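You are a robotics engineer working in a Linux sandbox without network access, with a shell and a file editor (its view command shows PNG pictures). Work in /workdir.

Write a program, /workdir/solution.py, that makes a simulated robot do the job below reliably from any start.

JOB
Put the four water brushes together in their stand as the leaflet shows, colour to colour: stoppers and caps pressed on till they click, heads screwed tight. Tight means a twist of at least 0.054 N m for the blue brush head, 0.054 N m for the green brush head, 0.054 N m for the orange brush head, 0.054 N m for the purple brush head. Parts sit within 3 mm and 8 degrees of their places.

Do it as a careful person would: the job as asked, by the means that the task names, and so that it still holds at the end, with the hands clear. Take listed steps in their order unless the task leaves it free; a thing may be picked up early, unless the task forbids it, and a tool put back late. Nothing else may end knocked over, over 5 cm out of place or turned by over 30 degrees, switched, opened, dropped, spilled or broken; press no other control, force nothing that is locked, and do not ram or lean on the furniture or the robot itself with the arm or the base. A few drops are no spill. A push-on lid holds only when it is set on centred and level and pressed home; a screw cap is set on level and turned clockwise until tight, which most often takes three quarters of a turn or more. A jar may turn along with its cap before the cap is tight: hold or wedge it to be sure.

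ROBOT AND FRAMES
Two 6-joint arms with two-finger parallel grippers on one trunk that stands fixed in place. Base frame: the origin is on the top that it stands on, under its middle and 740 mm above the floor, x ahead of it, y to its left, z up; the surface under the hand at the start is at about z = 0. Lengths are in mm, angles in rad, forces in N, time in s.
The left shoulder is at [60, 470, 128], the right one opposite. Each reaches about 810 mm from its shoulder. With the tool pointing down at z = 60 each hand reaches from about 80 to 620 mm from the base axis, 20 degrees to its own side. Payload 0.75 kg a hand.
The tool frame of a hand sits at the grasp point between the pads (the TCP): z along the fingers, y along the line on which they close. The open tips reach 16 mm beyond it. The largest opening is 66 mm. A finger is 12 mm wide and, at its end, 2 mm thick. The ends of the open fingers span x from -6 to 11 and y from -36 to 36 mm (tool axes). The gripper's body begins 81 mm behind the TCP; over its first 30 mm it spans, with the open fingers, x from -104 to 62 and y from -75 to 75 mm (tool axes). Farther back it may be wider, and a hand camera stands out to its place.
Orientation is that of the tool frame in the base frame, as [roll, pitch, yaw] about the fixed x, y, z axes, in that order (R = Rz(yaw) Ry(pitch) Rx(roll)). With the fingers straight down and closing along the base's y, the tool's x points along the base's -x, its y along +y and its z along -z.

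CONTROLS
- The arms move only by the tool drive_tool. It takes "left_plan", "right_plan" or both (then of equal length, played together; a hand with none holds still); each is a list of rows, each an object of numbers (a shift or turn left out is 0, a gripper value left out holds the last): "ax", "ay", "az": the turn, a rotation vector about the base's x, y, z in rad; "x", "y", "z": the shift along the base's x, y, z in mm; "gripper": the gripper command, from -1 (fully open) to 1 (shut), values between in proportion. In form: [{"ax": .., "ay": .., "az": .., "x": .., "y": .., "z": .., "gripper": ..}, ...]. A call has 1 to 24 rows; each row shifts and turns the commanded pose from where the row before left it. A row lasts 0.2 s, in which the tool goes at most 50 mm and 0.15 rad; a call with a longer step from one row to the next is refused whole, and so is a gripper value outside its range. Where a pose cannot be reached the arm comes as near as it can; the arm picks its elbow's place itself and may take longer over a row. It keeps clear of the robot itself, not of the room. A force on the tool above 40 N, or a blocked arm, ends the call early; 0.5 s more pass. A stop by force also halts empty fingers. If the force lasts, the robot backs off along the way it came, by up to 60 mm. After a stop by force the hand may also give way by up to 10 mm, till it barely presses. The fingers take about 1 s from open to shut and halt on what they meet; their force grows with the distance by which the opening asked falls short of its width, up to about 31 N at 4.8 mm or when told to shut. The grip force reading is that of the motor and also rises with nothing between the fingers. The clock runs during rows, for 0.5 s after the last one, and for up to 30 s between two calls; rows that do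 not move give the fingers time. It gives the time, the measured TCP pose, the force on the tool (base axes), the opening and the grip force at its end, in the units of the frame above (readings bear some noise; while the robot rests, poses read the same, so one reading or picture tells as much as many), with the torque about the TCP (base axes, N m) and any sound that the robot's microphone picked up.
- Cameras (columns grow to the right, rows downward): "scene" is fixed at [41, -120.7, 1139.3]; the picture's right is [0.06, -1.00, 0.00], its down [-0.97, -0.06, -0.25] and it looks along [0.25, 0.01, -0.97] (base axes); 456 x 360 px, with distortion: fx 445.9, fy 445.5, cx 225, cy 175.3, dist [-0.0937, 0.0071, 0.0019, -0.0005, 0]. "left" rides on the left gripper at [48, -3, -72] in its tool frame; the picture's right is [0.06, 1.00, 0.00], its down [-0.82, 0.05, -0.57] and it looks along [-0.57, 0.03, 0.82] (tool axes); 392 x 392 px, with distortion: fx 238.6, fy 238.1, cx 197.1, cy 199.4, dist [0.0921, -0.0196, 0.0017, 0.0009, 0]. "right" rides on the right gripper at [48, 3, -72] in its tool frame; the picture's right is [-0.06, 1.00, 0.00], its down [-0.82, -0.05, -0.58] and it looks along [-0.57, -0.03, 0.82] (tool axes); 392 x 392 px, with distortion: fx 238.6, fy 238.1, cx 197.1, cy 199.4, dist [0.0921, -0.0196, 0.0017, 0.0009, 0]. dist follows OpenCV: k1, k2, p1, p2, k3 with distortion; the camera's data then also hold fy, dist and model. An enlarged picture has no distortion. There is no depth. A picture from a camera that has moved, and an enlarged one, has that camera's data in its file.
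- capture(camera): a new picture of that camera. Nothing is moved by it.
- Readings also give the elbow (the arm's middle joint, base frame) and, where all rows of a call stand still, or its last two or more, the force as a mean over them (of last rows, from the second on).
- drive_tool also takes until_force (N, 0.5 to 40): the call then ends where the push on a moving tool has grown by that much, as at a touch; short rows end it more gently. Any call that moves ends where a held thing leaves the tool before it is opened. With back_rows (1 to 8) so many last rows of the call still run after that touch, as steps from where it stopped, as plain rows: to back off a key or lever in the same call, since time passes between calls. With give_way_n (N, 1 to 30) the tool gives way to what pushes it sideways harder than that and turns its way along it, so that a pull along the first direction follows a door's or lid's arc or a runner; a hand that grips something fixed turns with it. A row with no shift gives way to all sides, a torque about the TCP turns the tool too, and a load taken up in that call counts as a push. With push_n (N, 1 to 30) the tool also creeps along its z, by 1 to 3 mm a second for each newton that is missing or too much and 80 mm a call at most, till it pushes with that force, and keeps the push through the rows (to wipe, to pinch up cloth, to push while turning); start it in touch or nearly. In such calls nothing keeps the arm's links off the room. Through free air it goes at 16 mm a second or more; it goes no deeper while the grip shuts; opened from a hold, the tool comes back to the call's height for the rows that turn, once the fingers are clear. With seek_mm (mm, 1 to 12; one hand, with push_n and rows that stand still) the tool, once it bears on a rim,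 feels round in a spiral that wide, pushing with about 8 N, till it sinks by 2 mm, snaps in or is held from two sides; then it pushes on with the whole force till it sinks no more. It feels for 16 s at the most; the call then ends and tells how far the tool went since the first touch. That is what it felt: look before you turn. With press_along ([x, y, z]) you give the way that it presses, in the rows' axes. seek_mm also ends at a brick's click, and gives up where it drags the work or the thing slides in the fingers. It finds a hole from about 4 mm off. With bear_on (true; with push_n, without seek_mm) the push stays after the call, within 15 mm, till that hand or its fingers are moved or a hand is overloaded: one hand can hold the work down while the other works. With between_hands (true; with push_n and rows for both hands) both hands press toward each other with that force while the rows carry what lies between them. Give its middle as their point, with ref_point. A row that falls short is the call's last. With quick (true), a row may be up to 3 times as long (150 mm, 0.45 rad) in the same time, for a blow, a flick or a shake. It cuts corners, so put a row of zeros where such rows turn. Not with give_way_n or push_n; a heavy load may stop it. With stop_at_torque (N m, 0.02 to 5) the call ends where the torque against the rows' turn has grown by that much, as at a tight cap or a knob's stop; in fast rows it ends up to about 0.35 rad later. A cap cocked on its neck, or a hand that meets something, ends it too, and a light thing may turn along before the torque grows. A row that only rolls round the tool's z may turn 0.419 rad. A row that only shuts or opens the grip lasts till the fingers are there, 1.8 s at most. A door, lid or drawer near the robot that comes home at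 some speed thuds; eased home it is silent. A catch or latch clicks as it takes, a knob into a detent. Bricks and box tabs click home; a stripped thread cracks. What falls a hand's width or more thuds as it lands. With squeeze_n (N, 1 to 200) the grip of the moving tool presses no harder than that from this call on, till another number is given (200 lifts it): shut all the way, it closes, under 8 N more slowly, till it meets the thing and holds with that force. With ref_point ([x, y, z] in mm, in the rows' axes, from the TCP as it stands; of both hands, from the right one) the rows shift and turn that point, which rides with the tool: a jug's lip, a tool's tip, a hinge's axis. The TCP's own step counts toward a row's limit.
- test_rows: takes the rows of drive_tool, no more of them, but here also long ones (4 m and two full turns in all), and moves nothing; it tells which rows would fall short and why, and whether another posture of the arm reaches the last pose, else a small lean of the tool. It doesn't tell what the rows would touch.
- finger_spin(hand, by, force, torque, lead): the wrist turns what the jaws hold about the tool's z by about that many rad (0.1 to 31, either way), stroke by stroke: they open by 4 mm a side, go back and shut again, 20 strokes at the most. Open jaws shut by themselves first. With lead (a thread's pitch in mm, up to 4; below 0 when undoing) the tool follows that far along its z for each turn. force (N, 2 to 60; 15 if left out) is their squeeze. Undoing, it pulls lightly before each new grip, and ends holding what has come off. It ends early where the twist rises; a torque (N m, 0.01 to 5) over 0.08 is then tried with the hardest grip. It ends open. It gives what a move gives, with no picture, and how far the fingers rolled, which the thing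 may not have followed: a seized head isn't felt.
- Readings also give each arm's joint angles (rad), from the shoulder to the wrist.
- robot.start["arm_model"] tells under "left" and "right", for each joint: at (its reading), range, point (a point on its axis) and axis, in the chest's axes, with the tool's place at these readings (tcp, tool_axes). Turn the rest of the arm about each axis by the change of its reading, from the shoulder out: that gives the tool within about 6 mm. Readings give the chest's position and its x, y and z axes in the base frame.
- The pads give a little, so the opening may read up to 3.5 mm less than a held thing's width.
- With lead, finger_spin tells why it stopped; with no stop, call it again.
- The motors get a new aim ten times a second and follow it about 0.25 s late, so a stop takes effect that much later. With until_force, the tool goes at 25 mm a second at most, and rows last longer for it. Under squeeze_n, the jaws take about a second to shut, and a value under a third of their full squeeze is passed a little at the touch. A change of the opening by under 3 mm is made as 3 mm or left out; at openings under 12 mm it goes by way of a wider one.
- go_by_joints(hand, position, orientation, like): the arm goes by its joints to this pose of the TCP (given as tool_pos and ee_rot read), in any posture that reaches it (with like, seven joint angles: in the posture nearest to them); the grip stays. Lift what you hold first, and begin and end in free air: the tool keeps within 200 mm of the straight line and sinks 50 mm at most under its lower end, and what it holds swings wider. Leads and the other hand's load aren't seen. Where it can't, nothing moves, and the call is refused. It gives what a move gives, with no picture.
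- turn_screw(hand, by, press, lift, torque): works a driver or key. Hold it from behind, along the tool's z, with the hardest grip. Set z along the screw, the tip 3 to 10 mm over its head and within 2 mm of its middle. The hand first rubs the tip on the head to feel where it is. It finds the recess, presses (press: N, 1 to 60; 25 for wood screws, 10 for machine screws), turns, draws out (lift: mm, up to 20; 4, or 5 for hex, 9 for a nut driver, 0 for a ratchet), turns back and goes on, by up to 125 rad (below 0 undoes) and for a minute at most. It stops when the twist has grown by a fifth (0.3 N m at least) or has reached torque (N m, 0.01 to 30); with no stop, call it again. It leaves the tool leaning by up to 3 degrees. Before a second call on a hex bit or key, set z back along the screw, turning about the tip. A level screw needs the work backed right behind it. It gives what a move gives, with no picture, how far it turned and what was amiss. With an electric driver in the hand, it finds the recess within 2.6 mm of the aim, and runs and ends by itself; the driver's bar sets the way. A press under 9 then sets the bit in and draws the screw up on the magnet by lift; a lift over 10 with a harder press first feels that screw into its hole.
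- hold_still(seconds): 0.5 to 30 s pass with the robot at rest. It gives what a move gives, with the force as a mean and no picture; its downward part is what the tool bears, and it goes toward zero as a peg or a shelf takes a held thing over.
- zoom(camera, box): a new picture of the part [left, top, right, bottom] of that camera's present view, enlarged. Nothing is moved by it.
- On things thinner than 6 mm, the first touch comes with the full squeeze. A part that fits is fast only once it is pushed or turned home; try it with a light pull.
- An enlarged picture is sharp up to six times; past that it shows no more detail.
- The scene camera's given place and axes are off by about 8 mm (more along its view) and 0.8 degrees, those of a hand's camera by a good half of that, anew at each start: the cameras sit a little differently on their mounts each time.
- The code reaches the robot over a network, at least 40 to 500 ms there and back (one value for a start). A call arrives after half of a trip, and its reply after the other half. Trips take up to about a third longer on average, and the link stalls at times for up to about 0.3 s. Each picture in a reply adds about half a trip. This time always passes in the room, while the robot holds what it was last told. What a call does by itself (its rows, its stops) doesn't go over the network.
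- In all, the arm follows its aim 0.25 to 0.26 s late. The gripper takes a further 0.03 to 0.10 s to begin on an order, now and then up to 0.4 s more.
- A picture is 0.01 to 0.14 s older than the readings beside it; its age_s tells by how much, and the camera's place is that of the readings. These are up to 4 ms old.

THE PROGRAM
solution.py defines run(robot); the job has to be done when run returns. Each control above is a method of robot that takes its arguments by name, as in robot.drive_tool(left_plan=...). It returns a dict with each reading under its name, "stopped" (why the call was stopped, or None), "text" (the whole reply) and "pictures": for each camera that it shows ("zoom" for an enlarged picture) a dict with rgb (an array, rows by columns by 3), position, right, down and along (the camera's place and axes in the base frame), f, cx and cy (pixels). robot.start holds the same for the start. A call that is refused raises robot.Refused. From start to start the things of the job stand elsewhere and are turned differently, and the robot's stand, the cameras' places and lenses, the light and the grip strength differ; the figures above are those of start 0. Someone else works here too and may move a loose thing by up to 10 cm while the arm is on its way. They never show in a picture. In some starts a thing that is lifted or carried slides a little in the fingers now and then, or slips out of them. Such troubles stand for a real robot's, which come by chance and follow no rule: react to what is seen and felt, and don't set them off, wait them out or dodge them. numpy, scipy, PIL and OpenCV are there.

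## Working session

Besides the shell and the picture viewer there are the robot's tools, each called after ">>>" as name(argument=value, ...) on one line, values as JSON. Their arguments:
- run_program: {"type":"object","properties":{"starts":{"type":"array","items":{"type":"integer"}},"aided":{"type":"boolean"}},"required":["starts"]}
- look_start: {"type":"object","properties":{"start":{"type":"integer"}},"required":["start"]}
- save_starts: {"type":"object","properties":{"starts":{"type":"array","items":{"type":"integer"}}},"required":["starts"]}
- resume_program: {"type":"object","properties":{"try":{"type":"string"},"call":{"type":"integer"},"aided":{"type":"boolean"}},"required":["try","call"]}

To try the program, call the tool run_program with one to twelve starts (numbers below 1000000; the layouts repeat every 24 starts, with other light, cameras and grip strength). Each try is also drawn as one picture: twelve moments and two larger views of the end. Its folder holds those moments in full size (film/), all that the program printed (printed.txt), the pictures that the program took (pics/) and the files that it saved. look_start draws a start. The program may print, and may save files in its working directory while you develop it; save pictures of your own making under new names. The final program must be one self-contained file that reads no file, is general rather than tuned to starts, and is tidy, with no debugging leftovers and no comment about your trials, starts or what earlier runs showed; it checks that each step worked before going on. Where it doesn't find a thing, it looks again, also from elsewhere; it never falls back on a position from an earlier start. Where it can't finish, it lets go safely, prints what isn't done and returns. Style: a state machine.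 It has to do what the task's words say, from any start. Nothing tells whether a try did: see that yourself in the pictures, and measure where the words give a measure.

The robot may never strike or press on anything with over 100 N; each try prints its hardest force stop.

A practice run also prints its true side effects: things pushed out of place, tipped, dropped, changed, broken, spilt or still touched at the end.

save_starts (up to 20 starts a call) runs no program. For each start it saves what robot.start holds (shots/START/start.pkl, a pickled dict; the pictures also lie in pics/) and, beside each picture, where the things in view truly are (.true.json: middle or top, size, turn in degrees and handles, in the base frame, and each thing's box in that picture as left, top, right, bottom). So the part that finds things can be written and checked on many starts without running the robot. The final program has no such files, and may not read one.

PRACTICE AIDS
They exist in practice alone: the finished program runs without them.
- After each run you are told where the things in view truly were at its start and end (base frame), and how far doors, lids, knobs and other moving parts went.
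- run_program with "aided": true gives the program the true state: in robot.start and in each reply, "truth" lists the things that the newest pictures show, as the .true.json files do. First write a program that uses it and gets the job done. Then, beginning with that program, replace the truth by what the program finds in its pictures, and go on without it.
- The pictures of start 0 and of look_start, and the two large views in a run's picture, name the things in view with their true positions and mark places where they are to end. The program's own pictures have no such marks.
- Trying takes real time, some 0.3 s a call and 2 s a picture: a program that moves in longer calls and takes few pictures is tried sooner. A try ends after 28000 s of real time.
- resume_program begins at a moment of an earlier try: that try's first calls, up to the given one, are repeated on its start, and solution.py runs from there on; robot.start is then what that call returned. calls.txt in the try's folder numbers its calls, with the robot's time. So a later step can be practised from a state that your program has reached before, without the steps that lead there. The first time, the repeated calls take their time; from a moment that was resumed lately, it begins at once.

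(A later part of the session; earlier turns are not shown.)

```bash
cd /workdir && cat dev/src/g_plans.py
```

```text
# ---------------------------------------------------------------- planning how to hold and set a part

PAD_MIDDLE = 2.5
HOVER = 45.0
DROP = 4.0


class Hold:
    """A way of holding a part.

    height: where on the part the pads are. tilt: by how much the fingers point down when the part is upright.
    side: 1 with the camera below the fingers then, -1 with the camera above.
    way: the fingers close across the part, across a barrel's narrow way, or from end to end.
    """
    SETTING_HEIGHTS = {"barrel": (50, 62, 74), "stopper": (16,), "head": (15, 20), "cap": (28, 37)}
    SETTING_TILTS = ((1, 30, 0.0), (1, 22, 0.3), (1, 12, 0.9), (1, 2, 1.6), (-1, 44, 1.2), (-1, 30, 1.8), (-1, 15, 2.4),
                     (1, 60, 1.0), (1, 90, 1.2))
    MOVING_HEIGHTS = {"barrel": (44, 62, 26, 76, 12), "stopper": (13.5, 3), "head": (15, 20, 7, 32.5), "cap": (23, 37, 8)}

    def __init__(self, part, height, tilt, side, way, cost):
        self.part, self.height, self.tilt, self.side, self.way, self.cost = part, height, tilt, side, way, cost
        across = 2 * (float(part.width_at(np.array(float(height)))) or part.radius)
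        self.width = {"across": across, "narrow": 16.0, "endwise": part.length}[way]

    @classmethod
    def every(cls, part, heights, tilts):
        ways = ("across", "narrow") if part.kind == "barrel" else ("across",)
        return [cls(part, height, rad(tilt), side, way, cost + 0.4 * k)
                for k, height in enumerate(heights[part.kind]) for side, tilt, cost in tilts for way in ways]

    @classmethod
    def for_setting(cls, part):
        """Holds from which a part can be put in its place."""
        return sorted(cls.every(part, cls.SETTING_HEIGHTS, cls.SETTING_TILTS), key=lambda hold: hold.cost)

    @classmethod
    def for_moving(cls, part):
        """Holds that are good enough for laying a part elsewhere."""
        holds = cls.every(part, cls.MOVING_HEIGHTS, [(side, tilt, abs(tilt) / 30) for side in (1, -1) for tilt in range(-45, 46, 15)])
        if part.kind in ("stopper", "cap"):
            holds += [cls(part, part.length / 2, 0.0, side, "endwise", 0.6) for side in (1, -1)]
        return sorted(holds, key=lambda hold: hold.cost)

    def grip(self, depth):
        """The part's pose in the tool frame, with the pads' middle at a depth along the fingers."""
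        if self.way == "endwise":
            R = frame_along(self.side * Y, X)
        else:
            R = frame_along([-self.side * np.cos(self.tilt), 0, -np.sin(self.tilt)], Y) @ rot_z(np.pi / 2 * (self.way == "narrow"))
        return Pose(R, np.array([PAD_MIDDLE, 0, depth]) - self.height * R[:, 2])


class Take:
    """A planned grasp: the arm, the hold, the posture at the part and the one above it."""

    def __init__(self, arm, hold, pose, grip, opening, posture, above, cost):
        self.arm, self.hold, self.pose, self.grip, self.opening = arm, hold, pose, grip, opening
        self.posture, self.above, self.cost = posture, above, cost
        self.direct = False


def spun(pose, angle):
    return Pose(pose.R @ rot_z(angle), pose.p)


def awkwardness(arm, q, tried=()):
    """A cost for postures in which the arm moves badly (stretched, folded, joints near their ends) or was tried before."""
    return (4 * max(0, 0.55 - abs(q[4])) + 3 * max(0, 0.8 - q[2]) + 3 * max(0, 0.35 - arm.chain.room(q))
            + 12 * max(0, q[2] - 2.5) + 0.1 * abs(q[3]) + 0.3 * (q[4] < 0)
            + 2.5 * sum(other is arm and np.abs(before - q).max() < 0.2 for other, before in tried))


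def postures_with_lift(arm, tool, lift):
    """Pairs of postures at a pose and a shift away from it, between which the arm can glide."""
    for q in arm.chain.postures(tool, 0.12):
        away = arm.chain.nearest(tool.shifted(lift), q)
        if away is not None and arm.chain.room(away) > 0.08 and away[2] > 0.36:
            if min(abs(q[4]), abs(away[4])) > 0.22 and np.abs(away - q).max() < 0.6:
                yield q, away


class Planner:
    NO_WAY = 20.0

    def __init__(self, world):
        self.world = world

    @staticmethod
    def spins(part, pose):
        """Turns about the part's axis from which the fingers may come, each with a cost."""
        if part.kind == "barrel":
            return [(0.0, 0.0), (np.pi, 0.0)]
        if abs(pose.axis[2]) > 0.75:
            return [(a, 0.0) for a in rad(np.arange(0, 360, 30))]
        level = np.arctan2(-pose.R[2, 0], pose.R[2, 1])
        return [(level + half + rad(lean), abs(lean) / 25) for lean in (0, 12, -12, 24, -24, 36, -36, 48, -48) for half in (0, np.pi)]

    def take(self, arm, hold, pose):
        """The best way in which an arm can get a hold on a part that has a pose, or None."""
        world, part, best = self.world, hold.part, None
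        loose = world.loose()
        support = world.floor + world.level_at(pose(hold.height * Z))
        for spin, cost in self.spins(part, pose):
            if best and best.cost < hold.cost + cost + 0.1:
                break
            tool = spun(pose, spin) * hold.grip(0).inverse()
            if tool.axis[2] > -0.6:
                continue
            for opening, cramp, least in ((hold.width + 9, 0.0, 6.0), (hold.width + 4.5, 0.6, 6.0), (hold.width + 4.5, 1.2, 12.5)):
                tips = tool([(x, y * (opening / 2 + 1), 16) for x in (-1.5, 6.5) for y in (1, -1)])
                depth = max(least, (support + 1.3 - tips[:, 2].min()) / -tool.axis[2])
                if depth > 13.6 or (best and best.cost < hold.cost + cost + cramp):
                    continue
                for q, above in postures_with_lift(arm, tool.shifted(-depth * tool.axis), HOVER * Z):
                    if world.clearance(arm, q, opening, [part, "arms", *loose], False) < 0.2:
                        continue
                    gap = world.clearance(arm, q, opening, [part, "arms", "table", "board"], False)
                    total = hold.cost + cost + cramp + awkwardness(arm, q, part.tried) + 0.25 * max(0, 3 - gap) + 2.5 * max(0, -gap)
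                    if gap > -3 and (not best or total < best.cost) and world.clearance(arm, above, opening, [part, "arms"], False) > 10:
                        best = Take(arm, hold, spun(pose, spin), hold.grip(depth), opening, q, above, total)
        return best

    def settings(self, arm, part, grip):
        """(cost, posture at the seat, posture above it) for setting a held part in its place, the best first."""
        world, found = self.world, []
        seat = world.seat(part)
        opening = 2 * part.radius + 8
        skip = [part, "arms", *world.below(part)]
        for angle in rad(np.arange(0, 360, 180 if part.kind == "barrel" else 15)):
            tool = spun(seat, angle) * grip.inverse()
            rest = DROP * (part.kind == "barrel")
            for q, above in postures_with_lift(arm, tool.shifted(rest * Z), (ENTRY[part.kind] - rest + 35) * Z):
                found.append((awkwardness(arm, q, part.tried) + awkwardness(arm, above), q, above))
        clear = []
        for cost, q, above in sorted(found, key=lambda item: item[0]):
            if clear and cost > clear[0][0]:
                break
            gap = world.clearance(arm, q, opening, skip, False)
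            if gap > 2 and world.clearance(arm, above, opening, skip, False) > 12:
                clear = sorted(clear + [(cost + 0.08 * max(0, 12 - gap), q, above)], key=lambda item: item[0])
        return clear

    def direct(self, part, pose, known):
        """The best grasp from which a part can go straight to its place, or None; known keeps the costs of setting."""
        best = None
        for (k, hold), arm in itertools.product(enumerate(Hold.for_setting(part)), self.world.arms):
            least = best.cost if best else self.NO_WAY
            if hold.cost + known.get((k, arm), 0) < least and (take := self.take(arm, hold, pose)):
                if (k, arm) not in known:
                    known[k, arm] = min([s[0] for s in self.settings(arm, part, hold.grip(11))], default=np.inf)
                take.cost, take.direct = take.cost + known[k, arm], True
                best = take if take.cost < least else best
        return best

    def indirect(self, part):
        """The best grasp for laying a part elsewhere, or None; its cost is that of the grasp that is to follow."""
        takes, known = [], {}
        for hold, arm in itertools.product(Hold.for_moving(part), self.world.arms):
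            if sum(take.cost < hold.cost for take in takes) < 5 and (take := self.take(arm, hold, part.pose)):
                takes.append(take)
        best = None
        for take in sorted(takes, key=lambda take: take.cost)[:5]:
            laying, take.cost = self.aside(take.arm, part, take.grip, part.centre(), known)
            if laying and (not best or take.cost < best.cost - 1):
                best = take
            if best and best.cost < 4:
                break
        return best

    def grasp(self, part):
        """The grasp to use for a loose part whose turn it is, or None."""
        direct = self.direct(part, part.pose, {})
        if direct and direct.cost < 4.5 + 2 * part.moves:
            return direct
        indirect = self.indirect(part)
        return indirect if indirect and (not direct or indirect.cost < direct.cost - 1) else direct

    def free_spots(self, part, near):
        """Places on the table with room for a part, the nearest first."""
        spots = np.array(list(itertools.product(np.arange(130, 500, 36.0), np.arange(-420, 341, 36.0), [8.0])))
        room = self.world.distance(spots, None, [part, "table", "arms"])
        cost = norm(spots - near, axis=1) / 150 + np.maximum(0, 110 - room) / 25 + np.abs(spots[:, 0] - 300) / 120
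        order = np.argsort(cost)
        return spots[order[room[order] > part.length / 2 + 18]]

    def laying(self, arm, part, grip, spot, yaw):
        """(pose, posture above) for laying a held part down, or None."""
        pose, opening = part.lying(spot, yaw), max(2 * part.radius, abs(grip.axis[1]) * part.length) + 8
        spins = rad(np.arange(0, 360, 90 if part.kind == "barrel" else 15))
        tool = min((spun(pose, a) * grip.inverse() for a in spins), key=lambda tool: tool.axis[2])
        balls, underside = arm.hand_balls(opening), np.vstack(part.corners(tool * grip))[:, 2].min()
        lowest = min(underside, (tool(balls[:, :3])[:, 2] - balls[:, 3]).min())
        if underside - lowest > 9:
            return None
        tool = tool.shifted((0.8 - lowest) * Z)
        for q, above in postures_with_lift(arm, tool, HOVER * Z):
            if awkwardness(arm, q, part.tried) < 1.5 and self.world.clearance(arm, q, opening, [part, "arms", "table"], False) > 12:
                return tool * grip, above
        return None

    def aside(self, arm, part, grip, near, known):
        """A way of laying a held part down, or None, and the cost of bringing it from there to its place."""
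        best, least = None, np.inf
        for count, spot in enumerate(self.free_spots(part, near)[:140]):
            for yaw in rad(np.arange(0, 360, 45)):
                if laying := self.laying(arm, part, grip, spot, yaw):
                    take = self.direct(part, part.lying(spot, yaw), known)
                    cost = take.cost if take else self.NO_WAY
                    best, least = (laying, cost) if cost < least else (best, least)
            if least < 2 + 0.1 * count:
                break
        return best, least

    def from_above(self, part, height, point, lift, leans):
        """(arm, posture, posture above) for bringing the tool down along a set part's axis, the best first.

        The given point of the tool is to be at that height on the part. The last joint is left at its middle.
        """
        found, target = [], part.pose(height * Z)
        for arm, lean in itertools.product(self.world.arms, rad(leans)):
            outward = unit((target - arm.chain.shoulder) * [1, 1, 0])
            R = frame_along(np.tan(lean) * outward - part.pose.axis, -outward)
            tool = Pose(R, target - R @ point)
            for q in arm.chain.postures(tool, 0.12):
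                for slant in (0, 0.1, 0.2):
                    back = np.tan(lean + slant) * outward
                    above = arm.chain.nearest(Pose(frame_along(back - Z, -outward), tool.p + lift * Z), q)
                    if above is not None and above[2] > 0.36:
                        found.append((awkwardness(arm, q, part.tried) + 12 * lean + 3 * slant, arm, q, above))
                        break
        return [item[1:] for item in sorted(found, key=lambda item: item[0])]

    def sweep(self, arm, q, part):
        """The widest clear range of the last joint round a head, as turns about the tool's z."""
        angles, skip = np.linspace(-2.6, 2.6, 27), ["arms", part, *self.world.below(part)]
        clear = [self.world.clearance(arm, np.r_[q[:5], a * arm.chain.sign[5]], 28, skip) > -4 for a in angles]
        runs = [[a for a, _ in run] for free, run in itertools.groupby(zip(angles, clear), lambda item: item[1]) if free]
        best = max(runs, key=len, default=[0.0])
        return best[0], best[-1]
```

```bash
cd /workdir && cat dev/src/z_job.py dev/src/y_debug.py
```

```text
# ---------------------------------------------------------------- the state machine

State = enum.Enum("State", "CALIBRATE SURVEY CHOOSE FIND INSPECT TAKE LAY_ASIDE LINE_UP INSERT PRESS RELEASE "
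                           "CHECK PUSH_HOME SCREW RECOVER LOCATE FINISH DONE")


class Job:
    """Each state is the method of the same name; it returns the next state or raises Trouble."""
    MOST_FAILURES, MOST_SETBACKS = 12, 60
    STAGES = {"barrel": (21.0, DROP), "stopper": (2.0,), "head": (12.0, 3.5), "cap": (14.0, 2.0)}
    TIGHT = 0.08  # N m; half as much again as the heads need

    def __init__(self, robot):
        self.robot = robot
        self.world = world = World()
        left, right = world.arms = [Arm(robot, side, world) for side in ("left", "right")]
        left.other, right.other = right, left
        self.eyes, self.planner = Eyes(world), Planner(world)
        self.part = self.arm = self.plan = self.seat = self.trouble = None
        self.views = []
        self.setbacks = 0

    def run(self, state=State.CALIBRATE):
        while state is not State.DONE:
            DBG.state(self, state)  #DBG
            try:
                state = getattr(self, state.name.lower())()
            except (Trouble, self.robot.Refused) as trouble:
                DBG.say("TROUBLE:", trouble)  #DBG
                self.trouble, state = trouble, State.RECOVER

    # -- getting to know the table

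    def calibrate(self):
        for arm in self.world.arms:
            arm.park()
        for arm in self.world.arms:
            self.eyes.calibrate(arm)
        return State.SURVEY

    def survey(self):
        world = self.world
        views = self.eyes.survey()
        leaflet = world.leaflet_shape.find(views)
        world.leaflet = leaflet and leaflet.pose
        board = world.board_shape.find([world.table_view(view) for view in views])
        world.board = board and board.pose
        world.floor = 0.0
        self.eyes.note(views)
        return State.CHOOSE

    def choose(self):
        """Takes the parts kind by kind, as the leaflet does; one that gave trouble waits for the others."""
        world = self.world
        ready = [part for part in world.parts.values() if not part.done and part.failures < self.MOST_FAILURES
                 and all(lower.done for lower in world.below(part))]
        if not ready or self.setbacks > self.MOST_SETBACKS:
            return State.FINISH
        ready.sort(key=lambda part: (KINDS.index(part.kind), not part.placed, part.failures // 2))
        self.part = part = next((part for part in world.loose() if part.in_the_way), ready[0])
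        if part.placed:
            return State.CHECK
        return State.FIND if part.pose is None else State.INSPECT

    def find(self):
        self.eyes.search(self.part, self.part.last_seen)
        return State.INSPECT

    def inspect(self):
        """Measures the part and plans its grasp; where none fits, a neighbour is to be moved first."""
        part = self.part
        only_move, part.in_the_way, part.last_seen = part.in_the_way, False, part.centre()
        self.views = self.eyes.inspect(part)
        self.plan = self.planner.indirect(part) if only_move else self.planner.grasp(part)
        if self.plan is None:
            neighbours = [] if only_move else self.world.neighbours(part, 25)
            if neighbours:
                neighbours[part.failures % len(neighbours)].in_the_way = True
            raise Trouble(f"no grasp fits the {part.name}")
        p = self.plan; DBG.say("plan", p.arm.side, p.direct, p.hold.way, p.hold.side, np.degrees(p.hold.tilt), p.hold.height, p.opening, p.cost, p.grip(p.hold.height * Z), p.posture)  #DBG
        return State.TAKE

    # -- carrying

    def take(self):
        part, plan = self.part, self.plan
        self.arm = arm = plan.arm
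        part.pose = plan.pose
        part.tried.append((arm, plan.posture))
        arm.set_opening(plan.opening)
        arm.visit([plan.above])
        pose, self.views = self.eyes.aim_at(arm, part, self.views), []
        goal, pads = pose * plan.grip.inverse(), plan.grip(plan.hold.height * Z)
        closing = goal.R[:, 1]
        arm.settle(goal.shifted((2 * part.radius + 5) * unit(Z - closing[2] * closing)), pads, 1.2, 3.0, 3)
        arm.glide(goal, 30)
        arm.settle(goal, pads, 1.5, 1.2, 2)
        arm.shut(200)
        DBG.say("shut", arm.opening, arm.reply[arm.side + "_finger_force"], goal(pads) - arm.tool()(pads), arm.force)  #DBG
        lift = arm.tool().shifted(HOVER * Z)
        widest = plan.hold.width if plan.direct else max(plan.hold.width, 2 * part.radius)
        if not plan.hold.width - 4.5 < arm.opening < widest + 1.5:
            arm.set_opening(plan.opening)
            arm.glide(lift)
            raise Trouble(f"the fingers missed the {part.name}")
        part.grip = plan.grip.shifted((arm.tool().local(pose(plan.hold.height * Z)) - pads) * [1, 0, 1])
        part.pose, part.hold, part.holder, arm.load = None, plan.hold, arm, part
        arm.relax()
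        arm.glide(lift, 60)
        self.check_hold()
        return State.LINE_UP if plan.direct else State.LAY_ASIDE

    def check_hold(self):
        arm, part = self.arm, self.part
        if arm.opening < 0.6 * part.hold.width - 2:
            part.last_seen = arm.tool().p
            part.holder = arm.load = None
            raise Trouble(f"the {part.name} slipped out")

    def lay_aside(self):
        """Lays the held part where, and as, a good grasp can reach it."""
        arm, part = self.arm, self.part
        laying, _ = self.planner.aside(arm, part, part.grip, part.last_seen, {})
        if laying is None:
            raise Trouble(f"no place to lay the {part.name}")
        pose, above = laying
        part.tried.append((arm, above))
        arm.visit([above])
        part.tried.pop()
        self.check_hold()
        goal = pose * part.grip.inverse()
        arm.glide(goal, 30, free=False)
        arm.relax()
        arm.set_opening(arm.opening + 9.5)
        part.pose = part.lying(part.centre(pose) * [1, 1, 0] + part.radius * Z, np.arctan2(*pose.axis[1::-1]))
        part.holder = arm.load = None
        part.moves += 1
        arm.glide(goal.shifted(HOVER * Z), 60)
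        return State.CHOOSE

    # -- setting a part

    def aim(self, height):
        """The tool's pose that puts the held part so high above its seat.

        It stays a little on the hand's side: a touch on the far rim would bend the wrist on to that rim.
        """
        now = self.part.where()
        if self.part.kind == "barrel":
            R = max((spun(self.seat, a).R for a in (0, np.pi)), key=lambda R: R[:, 0] @ now.R[:, 0])
        else:
            R = frame_along(self.seat.axis, now.R[:, 0])
        return Pose(R, self.seat(height * Z) - self.arm.tool().axis * [0.4, 0.4, 0]) * self.part.grip.inverse()

    def height(self):
        return self.seat.local(self.part.where().p)[2]

    def slant(self):
        return angle_between(self.part.where().axis, self.seat.axis)

    def line_up(self):
        """Brings the held part over its seat, by what both cameras see of the two."""
        arm, part, eyes = self.arm, self.part, self.eyes
        self.seat, entry = self.world.seat(part), ENTRY[part.kind]
        if not self.plan.direct or norm(self.seat.local(part.where().p)[:2]) > 15 or self.slant() > rad(10):
            settings = self.plan.direct and self.planner.settings(arm, part, part.grip)
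            if not settings:
                return State.LAY_ASIDE
            part.tried.append((arm, settings[0][1]))
            arm.visit(above for _, _, above in settings)
            self.check_hold()
        for height in (12, 10, 8, 8):
            arm.glide(self.aim(entry + height))
            self.seat = eyes.measure_held(part, eyes.side_views(part, 3, arm.other, arm))
            if self.slant() > rad(10):
                raise Trouble(f"the {part.name} sits askew in the fingers")
            goal = self.aim(entry + 4)
            miss = goal(part.grip.p) - arm.tool()(part.grip.p)
            DBG.say("miss", miss, np.degrees(self.slant()))  #DBG
            if norm(miss[:2]) < 4.5 and self.slant() < rad(4.5):
                arm.settle(goal, part.grip.p, 0.5, 2.0)
                DBG.say("settled", goal(part.grip.p) - arm.tool()(part.grip.p), DBG.miss[-1][0])  #DBG
                return State.INSERT
        raise Trouble(f"the {part.name} does not line up")

    def insert(self):
        arm, part = self.arm, self.part
        arm.sounds = ""
        for height in self.STAGES[part.kind]:
            arm.glide(self.aim(height), 20, free=False)
            DBG.say("stage", height, self.seat.local(part.where().p), arm.force, arm.sounds, arm.opening)  #DBG
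            if self.height() > height + 4.5:
                arm.push(self.aim(self.height()), part.where().p, -12 * self.seat.axis)
                DBG.say("pushed", height, self.seat.local(part.where().p), arm.force, arm.sounds, arm.opening)  #DBG
                arm.relax()
            self.check_hold()
            if self.height() > height + 4.5:
                arm.glide(self.aim(ENTRY[part.kind] + 12))
                raise Trouble(f"the {part.name} is caught on a rim")
        if part.kind in ("stopper", "cap"):
            return State.PRESS
        arm.relax()
        return State.RELEASE

    def listen(self):
        """A snap tells that the part has gone home, a pop that it has come out again."""
        heard = self.arm.sounds.replace("click", "snap")
        if "snap" in heard or "pop" in heard:
            self.part.fastened = heard.rfind("snap") > heard.rfind("pop")

    def bear_down(self, goal, point, most):
        """Presses harder and harder, up to a force, until the part snaps home; then eases off."""
        arm = self.arm
        for force in range(12, 2 * most + 8, 8):
            reply = arm.push(goal, point, -force * self.seat.axis)
            sunk = self.seat.local(arm.tool().p) - self.seat.local(goal.p)
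            DBG.say("press", force, sunk, arm.force, arm.sounds, arm.opening)  #DBG
            self.listen()
            if (arm.sounds and self.part.fastened) or reply["stopped"] or norm(arm.force) > most or norm(sunk) > 7:
                break
        arm.push(arm.tool(), point, -4 * self.seat.axis)

    def press(self):
        self.bear_down(self.aim(0), self.seat.p, 26)
        return State.RELEASE

    def release(self):
        arm, part = self.arm, self.part
        arm.set_opening(part.hold.width + 9)
        part.pose, part.placed, part.holder, arm.load = self.seat, True, None, None
        back = -arm.tool().axis
        arm.draw_back([32 * back + 6 * Z, 55 * back + 12 * Z])
        self.listen()
        self.views = self.eyes.side_views(part, 2, arm.other, arm)
        return State.CHECK

    def check(self):
        """Measures how a set part sits, and decides what it still needs."""
        part, world = self.part, self.world
        views, self.views = self.views, []
        if not views:
            arm = world.nearest_arm(part.pose.p)
            arm = arm.other if part.failures % 4 == 3 else arm
            arm.other.park()
            views = self.eyes.side_views(part, 2, arm)
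        self.seat, pose = self.eyes.measure_set(part, views)
        if pose is None:
            part.doubts += 1
            if part.doubts % 3 == 0:
                part.last_seen, part.pose, part.placed, part.fastened = self.seat.p, None, False, False
            raise Trouble(f"the {part.name} is not seen in its place")
        height = self.seat.local(pose.p)[2]
        part.pose = pose if part.kind == "barrel" else self.seat * Pose(p=max(height, 0) * Z)
        world.stand_shape.filled[part.colour] = part.ends()[1][2]
        DBG.say("truth", DBG.versus(part, pose))  #DBG
        if part.kind == "barrel":
            part.done = height < 2.5
        else:
            part.done = height < 1.2 + 0.6 * part.pushes if part.fastened else height < 0.6 and part.pushes > 1
        if part.done:
            part.pose = pose if part.kind == "barrel" else self.seat
            return State.CHOOSE
        if part.pushes > 4:
            part.failures = self.MOST_FAILURES
            return State.CHOOSE
        return State.SCREW if part.kind == "head" else State.PUSH_HOME

    # -- making it fast

    def push_home(self):
        """Presses a part from above with the tips of the shut fingers."""
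        part, tips = self.part, np.array([PAD_MIDDLE, 0, 16.0])
        ways = self.planner.from_above(part, part.length, tips, 30, (0, 8, 16, 24))
        if not ways:
            raise Trouble(f"the {part.name} is out of reach")
        self.arm, q, above = ways[0]
        arm, goal = self.arm, self.arm.chain.forward(q)
        part.tried.append((arm, q))
        arm.sounds = ""
        arm.set_opening(0)
        arm.visit([above])
        arm.settle(goal.shifted(5 * Z), tips, 0.7, 2.0)
        arm.glide(goal, 20, free=False)
        self.bear_down(goal, goal(tips), 12 if part.kind == "barrel" else 22 if part.fastened else 30)
        part.pushes += 1
        arm.glide(arm.chain.forward(above))
        return State.CHECK

    def screw(self):
        """Turns a head on from above, stroke by stroke, until the twist has stopped the hand twice running."""
        part = self.part
        for arm, q, above in self.planner.from_above(part, 23 - self.height(), 0 * Z, 62, (0, 2, 4, 6)):
            first, last = self.planner.sweep(arm, q, part)
            if last - first > 1.5:
                break
        else:
            raise Trouble(f"the {part.name} cannot be turned")
        self.arm, way = arm, arm.chain.sign[5]
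        part.tried.append((arm, q.copy()))
        q[5] = above[5] = way * first
        goal = arm.chain.forward(q)
        DBG.say("sweep", arm.side, first, last, q)  #DBG
        arm.set_opening(28)
        arm.visit([above])
        arm.settle(goal.shifted(38 * Z), 0 * Z, 1.0, 3.0, 3)
        arm.glide(goal, 30)
        turned, stops = 0.0, 0
        while stops < 2 and turned < 32:
            arm.settle(goal, 0 * Z, 0.7, 1.5, 4)
            arm.shut(200)
            if abs(arm.opening + 1.5 - 2 * part.radius) > 2.5:
                raise Trouble(f"the fingers missed the {part.name}")
            angle, stopped = arm.twist(min(last - first, 1.2) if stops else last - first, 0.2, stop_at_torque=self.TIGHT)
            DBG.say("twist", angle, stopped, arm.reply[arm.side + "_moment"], arm.opening, self.seat.local(arm.tool().p))  #DBG
            turned += angle
            stops = stops + 1 if stopped and ("torque" in stopped or "left the tool" in stopped) else 0
            arm.set_opening(28)
            if arm.twist(first - way * arm.command[5], 0.4)[1]:
                raise Trouble("the hand met something as it turned back")
        part.fastened = stops == 2
        part.pushes += 1
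        arm.glide(arm.chain.forward(above), 50)
        return State.CHECK

    # -- troubles and the end

    def withdraw(self, arm):
        """Takes a hand out from among things: straight up with a load, backwards without."""
        if self.world.clearance(arm, arm.true_angles()) < (25 if arm.load else 8):
            arm.relax()
            if arm.load:
                arm.draw_back([25 * Z, 45 * Z, 70 * Z])
            else:
                arm.set_opening(max(arm.opening, 2 * self.part.radius + 7))
                arm.draw_back([10 * Z - reach * arm.tool().axis for reach in (35, 55)] + [45 * Z])

    def recover(self):
        """Frees the hand after a trouble, and decides from where to go on."""
        self.setbacks += 1
        self.views, part = [], self.part
        if self.setbacks > (self.MOST_SETBACKS + 5 if part else 4):
            return State.FINISH
        if part is None:
            return State.CALIBRATE
        part.failures += 1
        if part.holder:
            self.check_hold()
        for arm in self.world.arms:
            self.withdraw(arm)
        if part.holder and (part.failures % 3 == 0 or part.failures >= self.MOST_FAILURES or self.setbacks > self.MOST_SETBACKS):
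            return State.LAY_ASIDE
        if isinstance(self.trouble, StandMoved):
            return State.LOCATE
        return State.LINE_UP if part.holder else State.CHOOSE

    def locate(self):
        part = self.part
        arm = part.holder.other if part.holder else self.world.nearest_arm(self.world.stand.p)
        self.eyes.locate_stand(arm)
        self.eyes.sight_stand(arm, Eyes.STAND_LOOKS[:3])
        return State.LINE_UP if part.holder else State.CHOOSE

    def finish(self):
        """Lays down what is still held, takes the hands away and tells what is not done."""
        for step in [self.lay_aside for arm in self.world.arms if arm.load] + [arm.park for arm in self.world.arms]:
            try:
                step()
            except (Trouble, self.robot.Refused) as trouble:
                print(f"While clearing away: {trouble}.")
        left = [part.name for part in self.world.parts.values() if not part.done]
        print("Not done: " + ", ".join(left) if left else "All four brushes are put together.")
        return State.DONE


def run(robot):
    DBG.launch(robot); return  #DBG
    Job(robot).run()


class Debug:
    def __init__(self):
        self.n = 0; self.truth = {}; self.time = 0; self.calls = 0; self.tag = ''; self.t0 = time.time(); self.moves = []; self.miss = []
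    def say(self, *a):
        with np.printoptions(precision=2, suppress=True, linewidth=200):
            print(f"[{self.time:.0f}s c{self.calls} v{self.n}]", *[f'{x:.2f}' if isinstance(x, float) else x for x in a], flush=True, file=open('log.txt', 'a'))
    def take(self, reply):
        if getattr(self, 'pending', None):
            arm, *rest = self.pending; self.pending = None
            pickle.dump((arm.side, arm.command.copy(), *rest), open('trace.pkl', 'ab'))
        self.calls += 1
        for t in reply.get('truth') or []: self.truth[t['name']] = t
    def view(self, view, picture, reply):
        self.take(reply); self.n += 1; view.n = self.n
        os.makedirs('v', exist_ok=True)
        pickle.dump(dict(picture={k: picture[k] for k in picture.keys()}, side=view.arm.side, motor=view.motor, opening=view.arm.opening, camera=(view.camera.R, view.camera.p),
                         tool=(view.tool.R, view.tool.p), truth=reply.get('truth'), tag=self.tag, time=self.time, errors=view.arm.errors.copy()), open(f'v/{self.n:04d}.pkl', 'wb'))
    def call(self, arm, name, arguments, reply):
        self.take(reply); self.time = reply['time']
        self.pending = (arm, name, arm.motor.copy(), arm.force.copy(), np.array(reply[arm.side + '_moment']), self.tag, self.calls)
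        extra = [l for l in reply['text'].split('\n') if not l.startswith(('left_', 'right_', 'chest', 'time', 'truth', 'right joints', 'left joints', 'stops so far', 'hardest press'))]
        if extra: self.say('   reply', name, arm.side, [e.replace('; the commanded pose is now the measured one', '') for e in extra])
    def dump(self, name, obj):
        pickle.dump(obj, open(name + '.pkl', 'wb'))
    def versus(self, part, pose):
        t = self.truth.get(part.colour + (' ' if part.kind == 'stopper' else ' brush ') + part.kind)
        return part.ends(pose).mean(0) - t['centre'] if t else part.ends(pose).mean(0)
    def state(self, job, state):
        self.tag = f"{state.name} {job.part.name if job.part else ''}"
        self.say('==', self.tag, f'(real {time.time() - self.t0:.0f} cpu {time.process_time():.0f})')
        os.makedirs('ck', exist_ok=True)
        class P(pickle.Pickler):
            def persistent_id(_, o):
                if o is job.robot: return 'robot'
                if isinstance(o, type) and globals().get(o.__name__) is o: return o.__name__
        for v in job.views: v.maps = {}
        P(open(f'ck/{self.calls:04d}_{state.name}.pkl', 'wb')).dump((job, state.name, self.calls, self.n, self.time, self.truth))
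        if self.stop and self.stop(job, state): raise StopIteration
    @staticmethod
    def load(path, robot=None):
        class U(pickle.Unpickler):
            def persistent_load(_, name): return robot if name == 'robot' else globals()[name]
        job, state, DBG.calls, DBG.n, DBG.time, DBG.truth = U(open(path, 'rb')).load()
        w = job.world; filled = w.stand_shape.filled; filled = filled if isinstance(filled, dict) else {c: 113.0 for c in filled}; w.stand_shape = StandShape(); w.stand_shape.filled = filled; w.board_shape = BoardShape()
        for p in w.parts.values():
            new = Part(p.kind, p.colour)
            for k, v in vars(new).items():
                if k not in vars(p) or k in ('pieces', 'seams', 'drums', 'length', 'radius', 'middle'): setattr(p, k, v)
        for a in w.arms: a.ball_cache = {}
        if job.plan:
            vars(job.plan).setdefault('direct', True); h = job.plan.hold; vars(h).setdefault('way', 'across'); vars(h).setdefault('width', 2 * h.part.radius); h.part.hold = h
        return job, State[state]
    def launch(self, robot):
        self.stop = globals().get('STOP')
        if 'RESUME' in globals(): job, state = self.load(RESUME, robot)
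        else: job, state = Job(robot), State.CALIBRATE
        try: globals().get('MAIN', Job.run)(job, state)
        except StopIteration: pass
        except Exception:
            import traceback; self.say('CRASH', traceback.format_exc()); raise
DBG = Debug()
```

```bash
cd /workdir && cat dev/src/h_eyes.py
```

```text
# ---------------------------------------------------------------- finding and measuring things

class Eyes:
    """Takes pictures with the hand cameras and keeps the world up to date with them."""
    STAND_LOOKS = ((0, 75, 260, 0), (45, 50, 220, 0), (-45, 50, 220, 0), (0, 40, 190, 0), (0, 70, 220, 90),
                   (30, 80, 220, 180), (-30, 70, 220, -90), (-20, 55, 230, 150), (20, 35, 240, 30))
    SHIFTS = (0 * X, 4 * X, -4 * X, 4 * Y, -4 * Y)

    def __init__(self, world):
        self.world = world
        self.calibration = Calibration(world)
        self.leads = []

    def look_down(self, arm, target, distance, margin, directions=None):
        """A picture of a point's surroundings from above."""
        arm.visit(arm.look_postures(target, distance, directions or downward(0.6), 0.42))
        return arm.look(None if margin is None else target[None], margin)

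    def look_at_table(self, part, target, distance, margin):
        """A picture of where a part may lie; after failures it is taken by the other camera, or at a slant."""
        arm = self.world.nearest_arm(target)
        arm = arm.other if part.failures % 4 == 2 else arm
        directions = downward(0.6, -2.0 if part.failures % 4 == 3 else 2.0)
        try:
            return self.look_down(arm, target, distance, margin, directions)
        except Trouble:
            return self.look_down(arm.other, target, distance, margin, directions)

    # -- the stand

    def spot_stand(self, arm):
        """A view that shows the stand, and its fit there."""
        world = self.world
        spots = [world.stand([0, 0, 46])] if world.stand else []
        for spot in spots + [np.array([x, y, 46.0]) for y in (0, 150, -150, 300, -300) for x in (280, 400, 180)]:
            try:
                view = self.look_down(arm, spot, 340, None)
            except Trouble:
                continue
            fit = fit_stand(view, world.stand_shape, world.stand)
            if fit:
                return view, fit
        raise Trouble("the stand is not to be seen")

    def stand_postures(self, arm, azimuth, dip, distance, roll):
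        """Clear postures in which the camera looks at the stand about as asked (in degrees), best first."""
        target, found = self.world.stand([0, -4, 40]), []
        radial = np.arctan2(*(target - arm.chain.shoulder)[1::-1])
        for a, d, r in itertools.product((0, -15, 15), (0, -8, 8), (0, -25, 25)):
            R = pointing(radial + rad(azimuth + a), rad(dip + d), rad(roll + r))
            tool = Pose(R @ rot_z(np.pi / 2) @ rot_x(-0.35), target - distance * R[:, 2]) * arm.camera_mount().inverse()
            found += [(abs(a) + abs(d) + abs(r) + 10 * arm.effort(q), q) for q in arm.chain.postures(tool, 0.15)]
        for _, q in sorted(found, key=lambda item: item[0]):
            if self.world.clearance(arm, q) > 20:
                yield q

    def sight_stand(self, arm, looks):
        """Looks at the stand from several sides; returns how often it was seen."""
        world, count = self.world, 0
        for look in looks:
            try:
                arm.visit(self.stand_postures(arm, *look))
            except Trouble:
                continue
            view = arm.look()
            fit = fit_stand(view, world.stand_shape, world.stand)
            if fit:
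                self.calibration.update(view, fit)
                count += 1
        return count

    def calibrate(self, arm):
        """Fits the arm's errors to how the stand looks from many sides."""
        if self.world.stand is None:
            self.locate_stand(arm)
        if self.sight_stand(arm, self.STAND_LOOKS) < 5:
            self.world.stand = None
            raise Trouble("too few sightings of the stand")
        DBG.say("calibrated", arm.side, self.calibration.solve(), arm.errors * 1000, self.world.stand.p, np.degrees(yaw_of(self.world.stand)))  #DBG

    def locate_stand(self, arm):
        """Finds the stand anew; the parts that stand in it go with it."""
        self.calibration.add(*self.spot_stand(arm), moved=True)
        self.calibration.solve()
        DBG.say("stand at", self.world.stand.p, np.degrees(yaw_of(self.world.stand)))  #DBG

    # -- loose parts

    def survey(self, offset=(0, 0, 0)):
        """Pictures of all the table."""
        views = []
        for arm, rows in zip(self.world.arms, ((290, 110), (-80, -260, -440))):
            for k, y in enumerate(rows):
                for x in (170, 335, 490)[::1 if k % 2 else -1]:
                    try:
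                        views.append(self.look_down(arm, np.array([x, y, 10.0]) + offset, 340, 135))
                    except Trouble:
                        continue
        return views

    def note(self, views):
        """Brings the loose parts up to date; patches of colour that are not understood become leads."""
        world, sightings, fresh = self.world, [], []
        views = [world.table_view(view) for view in views]
        for view, colour in itertools.product(views, COLOURS):
            parts = [part for part in world.parts.values() if part.colour == colour and not (part.placed or part.holder)]
            if parts:
                sightings += [(fit.share * in_sight, part, world.rested(part, fit.pose, view.camera.p))
                              for part, fit, in_sight in spot_parts(view, parts, world.level_at)]

        def there(others, part, pose, within):
            middle = part.centre(pose)[None]
            return [other for other in others if other.colour == part.colour and other.distance(middle)[0] < within]

        for part in world.loose():
            if any(view.sees(np.vstack(part.corners())[None]).all() for view in views):
                if not any(there([part], seen, pose, 12) for _, seen, pose in sightings):
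                    DBG.say("gone:", part.name)  #DBG
                    part.pose = None
        for score, part, pose in sorted(sightings, key=lambda sighting: -sighting[0]):
            elsewhere = part.pose is not None and not there([part], part, pose, 12)
            doubts = elsewhere + sum(norm(point - part.centre(pose)) < 40 for point in part.mistaken)
            if score > min(0.5 + 0.12 * doubts, 0.86) and part not in fresh and not there(fresh, part, pose, 2):
                for other in there(world.loose(), part, pose, -1):
                    other.pose = None
                part.pose = pose
                fresh.append(part)
            elif not there(world.loose(), part, pose, 8):
                self.leads.append((part.colour, part.centre(pose)))
        DBG.say("noted", [p.name for p in fresh] if len(fresh) < 6 else len(fresh), "unknown", [p.name for p in world.parts.values() if p.where() is None], "leads", len(self.leads))  #DBG

    def search(self, part, near):
        """Looks for a part near a point, then wherever its colour was seen, then all over the table."""
        world = self.world

        def follow_leads():
            for _ in range(8):
                points = [point for colour, point in self.leads if colour == part.colour]
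                if part.pose is not None or not points:
                    break
                point = points[-1]
                self.glance(part, point, 220, 70)
                self.leads = [lead for lead in self.leads if lead[0] != part.colour or norm(lead[1] - point) > 30]

        if near is not None:
            self.glance(part, near * [1, 1, 0], 340, 150)
        follow_leads()
        if part.pose is None:
            self.note(self.survey(np.array([-35, 70, 0]) * (-1) ** part.failures))
            follow_leads()
        if part.pose is None:
            raise Trouble(f"the {part.name} is not to be seen")

    def glance(self, part, point, distance, margin):
        """Notes what lies round a point, if an arm can look there."""
        try:
            self.note([self.look_at_table(part, point, distance, margin)])
        except Trouble:
            pass

    def inspect(self, part):
        """Measures a loose part and its neighbours in two close views, which it returns."""
        world = self.world
        margin, distance = part.length / 2 + 28, 155 + 0.8 * part.length
        for _ in range(3):
            target = part.ends().mean(0)
            first = self.look_at_table(part, target, distance, margin)
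            self.note([first])
            if part.pose is None:
                raise Trouble(f"the {part.name} is not where it was")
            if norm(part.ends().mean(0) - target) < 22:
                break
        target = part.ends().mean(0)
        ways = [(way, cost + 0.5 * abs(way @ part.pose.axis)) for way, cost in downward(0.8, 0.5)
                if angle_between(way, target - first.camera.p) > 0.45]
        views = [first, self.look_down(first.arm, target, distance, margin, ways)]
        near = [other for other in world.loose() if other is part or other.distance(target[None])[0] < margin]
        for other in sorted(near, key=lambda other: other is part):
            fit = measure_part(other, [world.view_of(view, other.centre(), [other]) for view in views])
            DBG.say("measured", other.name, fit.share, fit.count, DBG.versus(other, fit.pose), fit.pose.axis)  #DBG
            if fit.share > 0.55 and fit.count > 30:
                other.pose = fit.pose
            elif other is part:
                part.mistaken.append(target)
                part.pose = None
                raise Trouble(f"the {part.name} does not look right")
        height = world.height_of(part, part.pose)
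        DBG.say("height", height)  #DBG
        if abs(height) < 6:
            for other in near:
                other.pose = other.pose.shifted(-height * Z)
        return views

    def aim_at(self, arm, part, views):
        """A loose part's pose as the arm sees it from just above, with the help of earlier views."""
        view = arm.look(part.ends(), 14)
        views = [self.world.view_of(view, part.centre(), [part]) for view in views + [view]]
        upright = abs(part.pose.axis[2]) > 0.75
        shape = part.above(self.world.level_at(part.centre())) if upright else part
        start = fit_pose(shape, views[:-1], part.pose, (4, 4, 4, 0.05, 0.05, 0.01), (3, 2, 1)).pose
        spread = np.diag([4.0, 4.0, 0.7]) ** 2
        spread = np.block([[start.R.T @ spread @ start.R, np.zeros((3, 3))], [np.zeros((3, 3)), 0.01 ** 2 * np.eye(3)]])
        fit = fit_pose(shape, views[-1:], start, spread, (6, 4, 3, 2, 1, 1))
        DBG.say("aimed", part.name, fit.share, fit.count, fit.pose.p - start.p, start.p - part.pose.p)  #DBG
        if fit.share < 0.5 or fit.count < 20:
            raise Trouble(f"the {part.name} has moved")
        return fit.pose

    # -- parts at the stand

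    def watch(self, arm, part, earlier):
        """Brings an arm to where it sees a part's place from the side, across the line of sight of earlier views."""
        world, found = self.world, []
        target = world.seat(part)((ENTRY[part.kind] + 8) * Z)
        others = [other for other in world.known() if other.placed and other.colour != part.colour]
        hand = arm.other.hand_balls()
        hand = np.column_stack([arm.other.tool()(hand[:, :3]), hand[:, 3]])
        for azimuth, dip in itertools.product(rad(np.arange(0, 360, 15)), (12, 25, 40)):
            way = pointing(azimuth, rad(dip))[:, 2]
            across = min([abs(np.sin(azimuth - np.arctan2(*(target - view.camera.p)[1::-1]))) for view in earlier], default=1)
            line = target - np.outer(np.arange(24, 200, 8), way)
            hidden = (any(other.distance(line).min() < 10 for other in others)
                      or (norm(line[:, None] - hand[:, :3], axis=2) - hand[:, 3]).min() < 5)
            if across > 0.45:
                cost = 4 * hidden + 4 * (1 - across) + abs(dip - (35 if part.kind == "barrel" else 12)) / 20
                found.append((way, cost + 0.4 * sum(way @ before > 0.97 for before in part.watched)))
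        arm.set_opening(66)
        arm.travel(arm.look_postures(target, 190, found, 0.25))
        part.watched.append(unit(target - (arm.tool() * arm.camera_mount()).p))

    def side_view(self, arm, part):
        """A view of a part and its place."""
        seat = self.world.seat(part)
        points = np.vstack([part.ends(part.where() or seat), seat((15 if part.kind == "barrel" else -22) * Z)])
        return arm.look(points, 20 if part.kind == "barrel" else 12)

    def side_views(self, part, count, watcher, holder=None):
        """Views of a part and its place: the holder's, then the watcher's from other sides; two at the least."""
        views = [self.side_view(holder, part)] if holder else []
        while len(views) < count:
            try:
                self.watch(watcher, part, views[-1:])
            except Trouble:
                if len(views) < 2:
                    raise
                break
            views.append(self.side_view(watcher, part))
        return views

    def place_body(self, part, views):
        """What a part goes into or onto: the stand, or the lower parts of its brush."""
        world, below = self.world, self.world.below(part)
        views = [world.view_of(view, world.seat(part)(ENTRY[part.kind] * Z), below) for view in views]
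        if not below:
            brushes = [corners for other in world.parts.values() if other.holder or other.placed
                       for corners in other.corners(other.where())]
            views = [view.without(brushes, 1.5) for view in views]
            return Body(world.stand_shape, views, world.stand, (2, 2, 1, 0.002, 0.002, 0.01))
        barrel = below[0]
        upright = Pose(rot_z(yaw_of(barrel.pose)), barrel.ends()[1] - barrel.length * Z)
        return Body(world.stack(below), views, barrel.pose, (2, 2, 1, 0.012, 0.012, 0.04), upright)

    @staticmethod
    def fit_pair(options, slacks):
        """Fits a part and its place from several starts, until both agree well with the views."""
        best = None
        for bodies in options:
            fits = fit_together(bodies, (5, 3.5, 2, 1, 0.7), slacks)
            if best is None or sum(fit.share for fit in fits) > sum(fit.share for fit in best) + 0.04:
                best = fits
            if min(fit.share for fit in best) > 0.75:
                break
        return best

    def take_place(self, part, fit):
        """Brings the stand, or a part's brush, up to date with a fit; returns the part's seat."""
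        world = self.world
        if fit.share < 0.5:
            raise StandMoved(f"the place of the {part.name} is not where it was")
        if part.kind != "barrel":
            world.move_brush(part.colour, fit.pose)
            return world.seat(part)
        world.move_stand(flat_pose(*fit.pose.p[:2], yaw_of(fit.pose)))
        return world.seat(part).shifted(fit.pose.p[2] * Z)

    def measure_held(self, part, views):
        """Brings a held part's pose in the fingers up to date, and returns its seat; the first view is the holder's."""
        hand, slacks = part.holder.tool(), [0.0] + [1.5] * (len(views) - 1)
        pads = hand * Pose(p=[PAD_MIDDLE, 0, 10])
        centre = part.where().local(pads.p)[2] * Z
        expected = hand * part.grip.shifted(-part.grip(centre)[1] * Y)
        lever = np.eye(6)
        lever[:3, 3:] = np.cross(centre, np.eye(3)).T
        slack = [3, 1.2, 3, 0.05, 0.15, 0.02] if part.hold.way == "narrow" else [1.2, 3, 3, 0.15, 0.05, 0.02]
        spread = lever @ np.diag(slack) ** 2 @ lever.T
        masked = [self.world.view_of(view, part.centre(expected), [part]) for view in views]
        starts = [pads * Pose(rot_y(pivot)) * pads.inverse() * expected * Pose(p=slide * Z)
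                  for pivot in rad((0, 15, -15, 30, -30, 50, -50)) for slide in (0, 8, -8)]
        if part.kind == "cap":
            starts.insert(1, part.flipped(expected))
        best = Fit(expected)
        for start in starts:
            fit = fit_together([Body(part, masked, start, spread)], (5, 3, 2, 1), slacks)[0]
            best = fit if fit.share > best.share + 0.05 and fit.count > 0.7 * best.count else best
            if best.share > 0.78:
                break
        part.grip = hand.inverse() * (best.pose if best.share > 0.5 else expected)
        body, place = Body(part, masked, part.where(), spread), self.place_body(part, views)
        held, found = self.fit_pair(([body, place.shifted(shift)] for shift in self.SHIFTS), slacks)
        DBG.say("held", held.share, held.count, expected.step_to(held.pose) * [1, 1, 1, 57, 57, 57], "place", found.share, found.count, place.start.step_to(found.pose) * [1, 1, 1, 57, 57, 57], "slack", DBG.slack[1:].ravel())  #DBG
        if held.share < 0.5:
            raise Trouble(f"the {part.name} is not seen in the fingers")
        part.grip = hand.inverse() * held.pose
        return self.take_place(part, found)

    def measure_set(self, part, views):
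        """A set part's seat, and its pose or None if it is not near that."""
        world = self.world
        part.pose = seat = world.seat(part)
        masked = [world.view_of(view, part.centre(), [part]) for view in views]
        place = self.place_body(part, views)
        body = Body(part.above(StandShape.TOP + 2), masked, seat, (2, 2, 5, 0.04, 0.04, 0.04))
        own, found = self.fit_pair(([body.shifted(shift + rise * Z), place.shifted(shift)]
                                    for shift in self.SHIFTS for rise in (0, 5, 11)), [1.0] * len(views))
        DBG.say("seating", part.name, own.share, own.count, "place", found.share, found.count)  #DBG
        if own.share < 0.5 or found.share > 0.5:
            seat = self.take_place(part, found)
        DBG.say("sits", seat.step_to(own.pose) * [1, 1, 1, 57, 57, 57])  #DBG
        return seat, own.pose if own.share > 0.5 else None
```

```bash
cd /workdir; cat dev/off.py dev/ed.py; ls dev; ls runs | tail -20; ls /tmp/*.py
```

```text
"""offline helpers"""
import sys, glob, pickle, os
sys.path.insert(0,'/workdir/dev')
from lib import *
def load_view(path):
    d=pickle.load(open(path,'rb'))
    v=View(d['picture'],Pose(*d['camera']),Pose(*d['tool']),d['opening']); v.d=d; v.motor=d['motor']; v.side=d['side']; v.tag=d['tag']; v.path=path
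    return v
def run_views(run,tag=None):
    vs=[load_view(p) for p in sorted(glob.glob(f'/workdir/runs/{run}/v/*.pkl'))]
    return [v for v in vs if tag is None or v.tag==tag]
def montage(ims,cols,path,size=None):
    ims=[np.clip(i,0,255).astype(np.uint8) for i in ims]
    if size: ims=[cv2.resize(i,(size,size*i.shape[0]//i.shape[1]),interpolation=cv2.INTER_AREA if size<i.shape[1] else cv2.INTER_CUBIC) for i in ims]
    h=max(i.shape[0] for i in ims); w=max(i.shape[1] for i in ims); rows=(len(ims)+cols-1)//cols
    out=np.zeros((rows*h,cols*w,3),np.uint8)
    for k,i in enumerate(ims):
        if i.ndim==2: i=np.dstack([i]*3)
        out[k//cols*h:k//cols*h+i.shape[0],k%cols*w:k%cols*w+i.shape[1]]=i
    cv2.imwrite(path,out[...,::-1])
def draw_edges(im,view,shape,pose,col=(255,0,0),k=1):
    e=shape.edges(view,pose)
    if len(e.points)==0: return im
    for p in view.project(pose(e.points)):
        if np.abs(p).max()<5000: cv2.circle(im,tuple(((p+0.5)*k*16-8).round().astype(int)),12,col,-1,cv2.LINE_AA,4)
    return im
def img(view,k=1):
    im=np.clip(view.rgb,0,255).astype(np.uint8).copy()
    return cv2.resize(im,None,fx=k,fy=k,interpolation=cv2.INTER_CUBIC) if k!=1 else im
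RUNS=['009_start0','009_start1']+[f'010_start{s}' for s in (2,5,9,13,18,21,22,23)]
class FakeRobot:
    def __init__(s,n): s.start=pickle.load(open(f'/workdir/shots/{n%24}/start.pkl','rb'))
def offline(run):
    n=int(run.split('start')[1]); w=World(); rb=FakeRobot(n); w.arms=[Arm(rb,s,w) for s in('left','right')]
    return w
def reposed(v,w):
    arm=w.arms[v.side=='right']; tool=arm.chain.forward(arm.true_angles(v.motor))
    u=View(v.d['picture'],tool*arm.camera_mount(),tool,v.d['opening']); u.arm=arm; u.motor=v.motor; u.d=v.d; u.side=v.side; u.tag=v.tag; u.path=v.path
    return u
def calibrated(run):
    w=offline(run); c=pickle.load(open('/workdir/dev/cal2.pkl','rb'))[run]
    for a,e in zip(w.arms,c['errors']): a.errors=e
    w.stand=Pose(*c['stand']); w.truth=pickle.load(open(f'/workdir/runs/{run}/cal.pkl','rb'))['truth']
    return w
def ck(run, pat):
    import lib
    f=sorted(glob.glob(f'/workdir/runs/{rundir(run)}/ck/{pat}*'))[-1]
    class R:
        class Refused(Exception): pass
    job,state=lib.DBG.load(f,R()); return job
def rundir(run): return run if os.path.isdir('/workdir/runs/'+run) else os.path.basename(sorted(glob.glob(f'/workdir/runs/{run}*'))[0])
def V(run,n):
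    v=load_view(f'/workdir/runs/{rundir(run)}/v/{n:04d}.pkl'); return v
def show(run,ns,cols=4,size=392,path='/workdir/my/m.png'):
    ims=[]
    for n in ns:
        v=V(run,n); im=img(v); cv2.putText(im,f'{n} {v.side[0]} {v.tag}',(3,14),0,0.45,(255,255,255),1); ims.append(im)
    montage(ims,min(cols,len(ims)),path,size)
def trace(run):
    f=open(f'/workdir/runs/{rundir(run)}/trace.pkl','rb'); out=[]
    while True:
        try: out.append(pickle.load(f))
        except EOFError: return out
def posed(run,n,job):
    v=V(run,n); v.arm=job.world.arms[v.side=='right']; return v
def say_here():
    def say(*a):
        with np.printoptions(precision=1, suppress=True, linewidth=200): print(' '.join(f'{x:.2f}' if isinstance(x, float) else str(x) for x in a).replace('  ',' ').replace('  ',' '))
    DBG.say=say
def ck_views(run,pat):
    f=sorted(glob.glob(f'/workdir/runs/{rundir(run)}/ck/{pat}*'))[-1]; job=ck(run,pat); return job, DBG.n
def draw_found(v,shape,pose,reach=2,k=1,im=None):
    im=img(v,k) if im is None else im
    e=shape.edges(v,pose)
    if len(e.points)==0: return im
    e=e.only(v.sees(pose(e.points)[None])[0])
    if len(e.points)==0: return im
    px,nr=e.in_view(v,pose); f,g=find_edges(v,px,nr,e.colours,reach*v.scale(pose(e.points.mean(0))))
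    for p,n_,ff,gg in zip(px,nr,f,g):
        P=lambda q:tuple(((q+0.5)*k*16-8).round().astype(int))
        cv2.circle(im,P(p),14,(255,0,0) if gg else (255,255,0),-1,cv2.LINE_AA,4)
        if gg: cv2.circle(im,P(p+n_*ff),14,(0,255,0),-1,cv2.LINE_AA,4)
    return im
def sub(path, old, new, n=1):
    path='/workdir/dev/src/'+[f for f in __import__('os').listdir('/workdir/dev/src') if f.startswith(path)][0]
    s=open(path).read(); assert s.count(old)>=1, (path, old); open(path,'w').write(s.replace(old,new,n))
__pycache__
ba1.py
ba2.py
ba3.py
bench.py
bench2.py
bench3.py
build.py
cal2.pkl
cal2.py
col1.py
col2.py
ed.py
fit1.py
fr1.py
fr2.py
fr3.py
furn.pkl
hd.py
kin.py
kreg.py
lg.sh
lib.py
lw.sh
m_fric.py
m_geo.py
m_res.py
m_stop.py
m_survey.py
m_t.py
m_x.py
miss3.py
mv.py
off.py
pl1.py
pl2.py
pr.py
rect1.py
rect2.py
rs.sh
sh.py
src
src_024
src_026
src_030
sv0.py
sv1.py
t1.py
t10.py
t11.py
t12.py
t13.py
t14.py
t2.py
t3.py
t4.py
t5.py
t6.py
t7.py
t8.py
t9.py
tr.sh
truth24.pkl
tw.py
vis0.py
029_start15
029_start16
029_start17
029_start18
029_start2
029_start3
029_start8
030_start0
030_start10
030_start12
030_start15
030_start19
030_start20
030_start21
030_start22
030_start23
030_start31
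030_start33
030_start42
031_start42
/tmp/e1.py
/tmp/t.py
```

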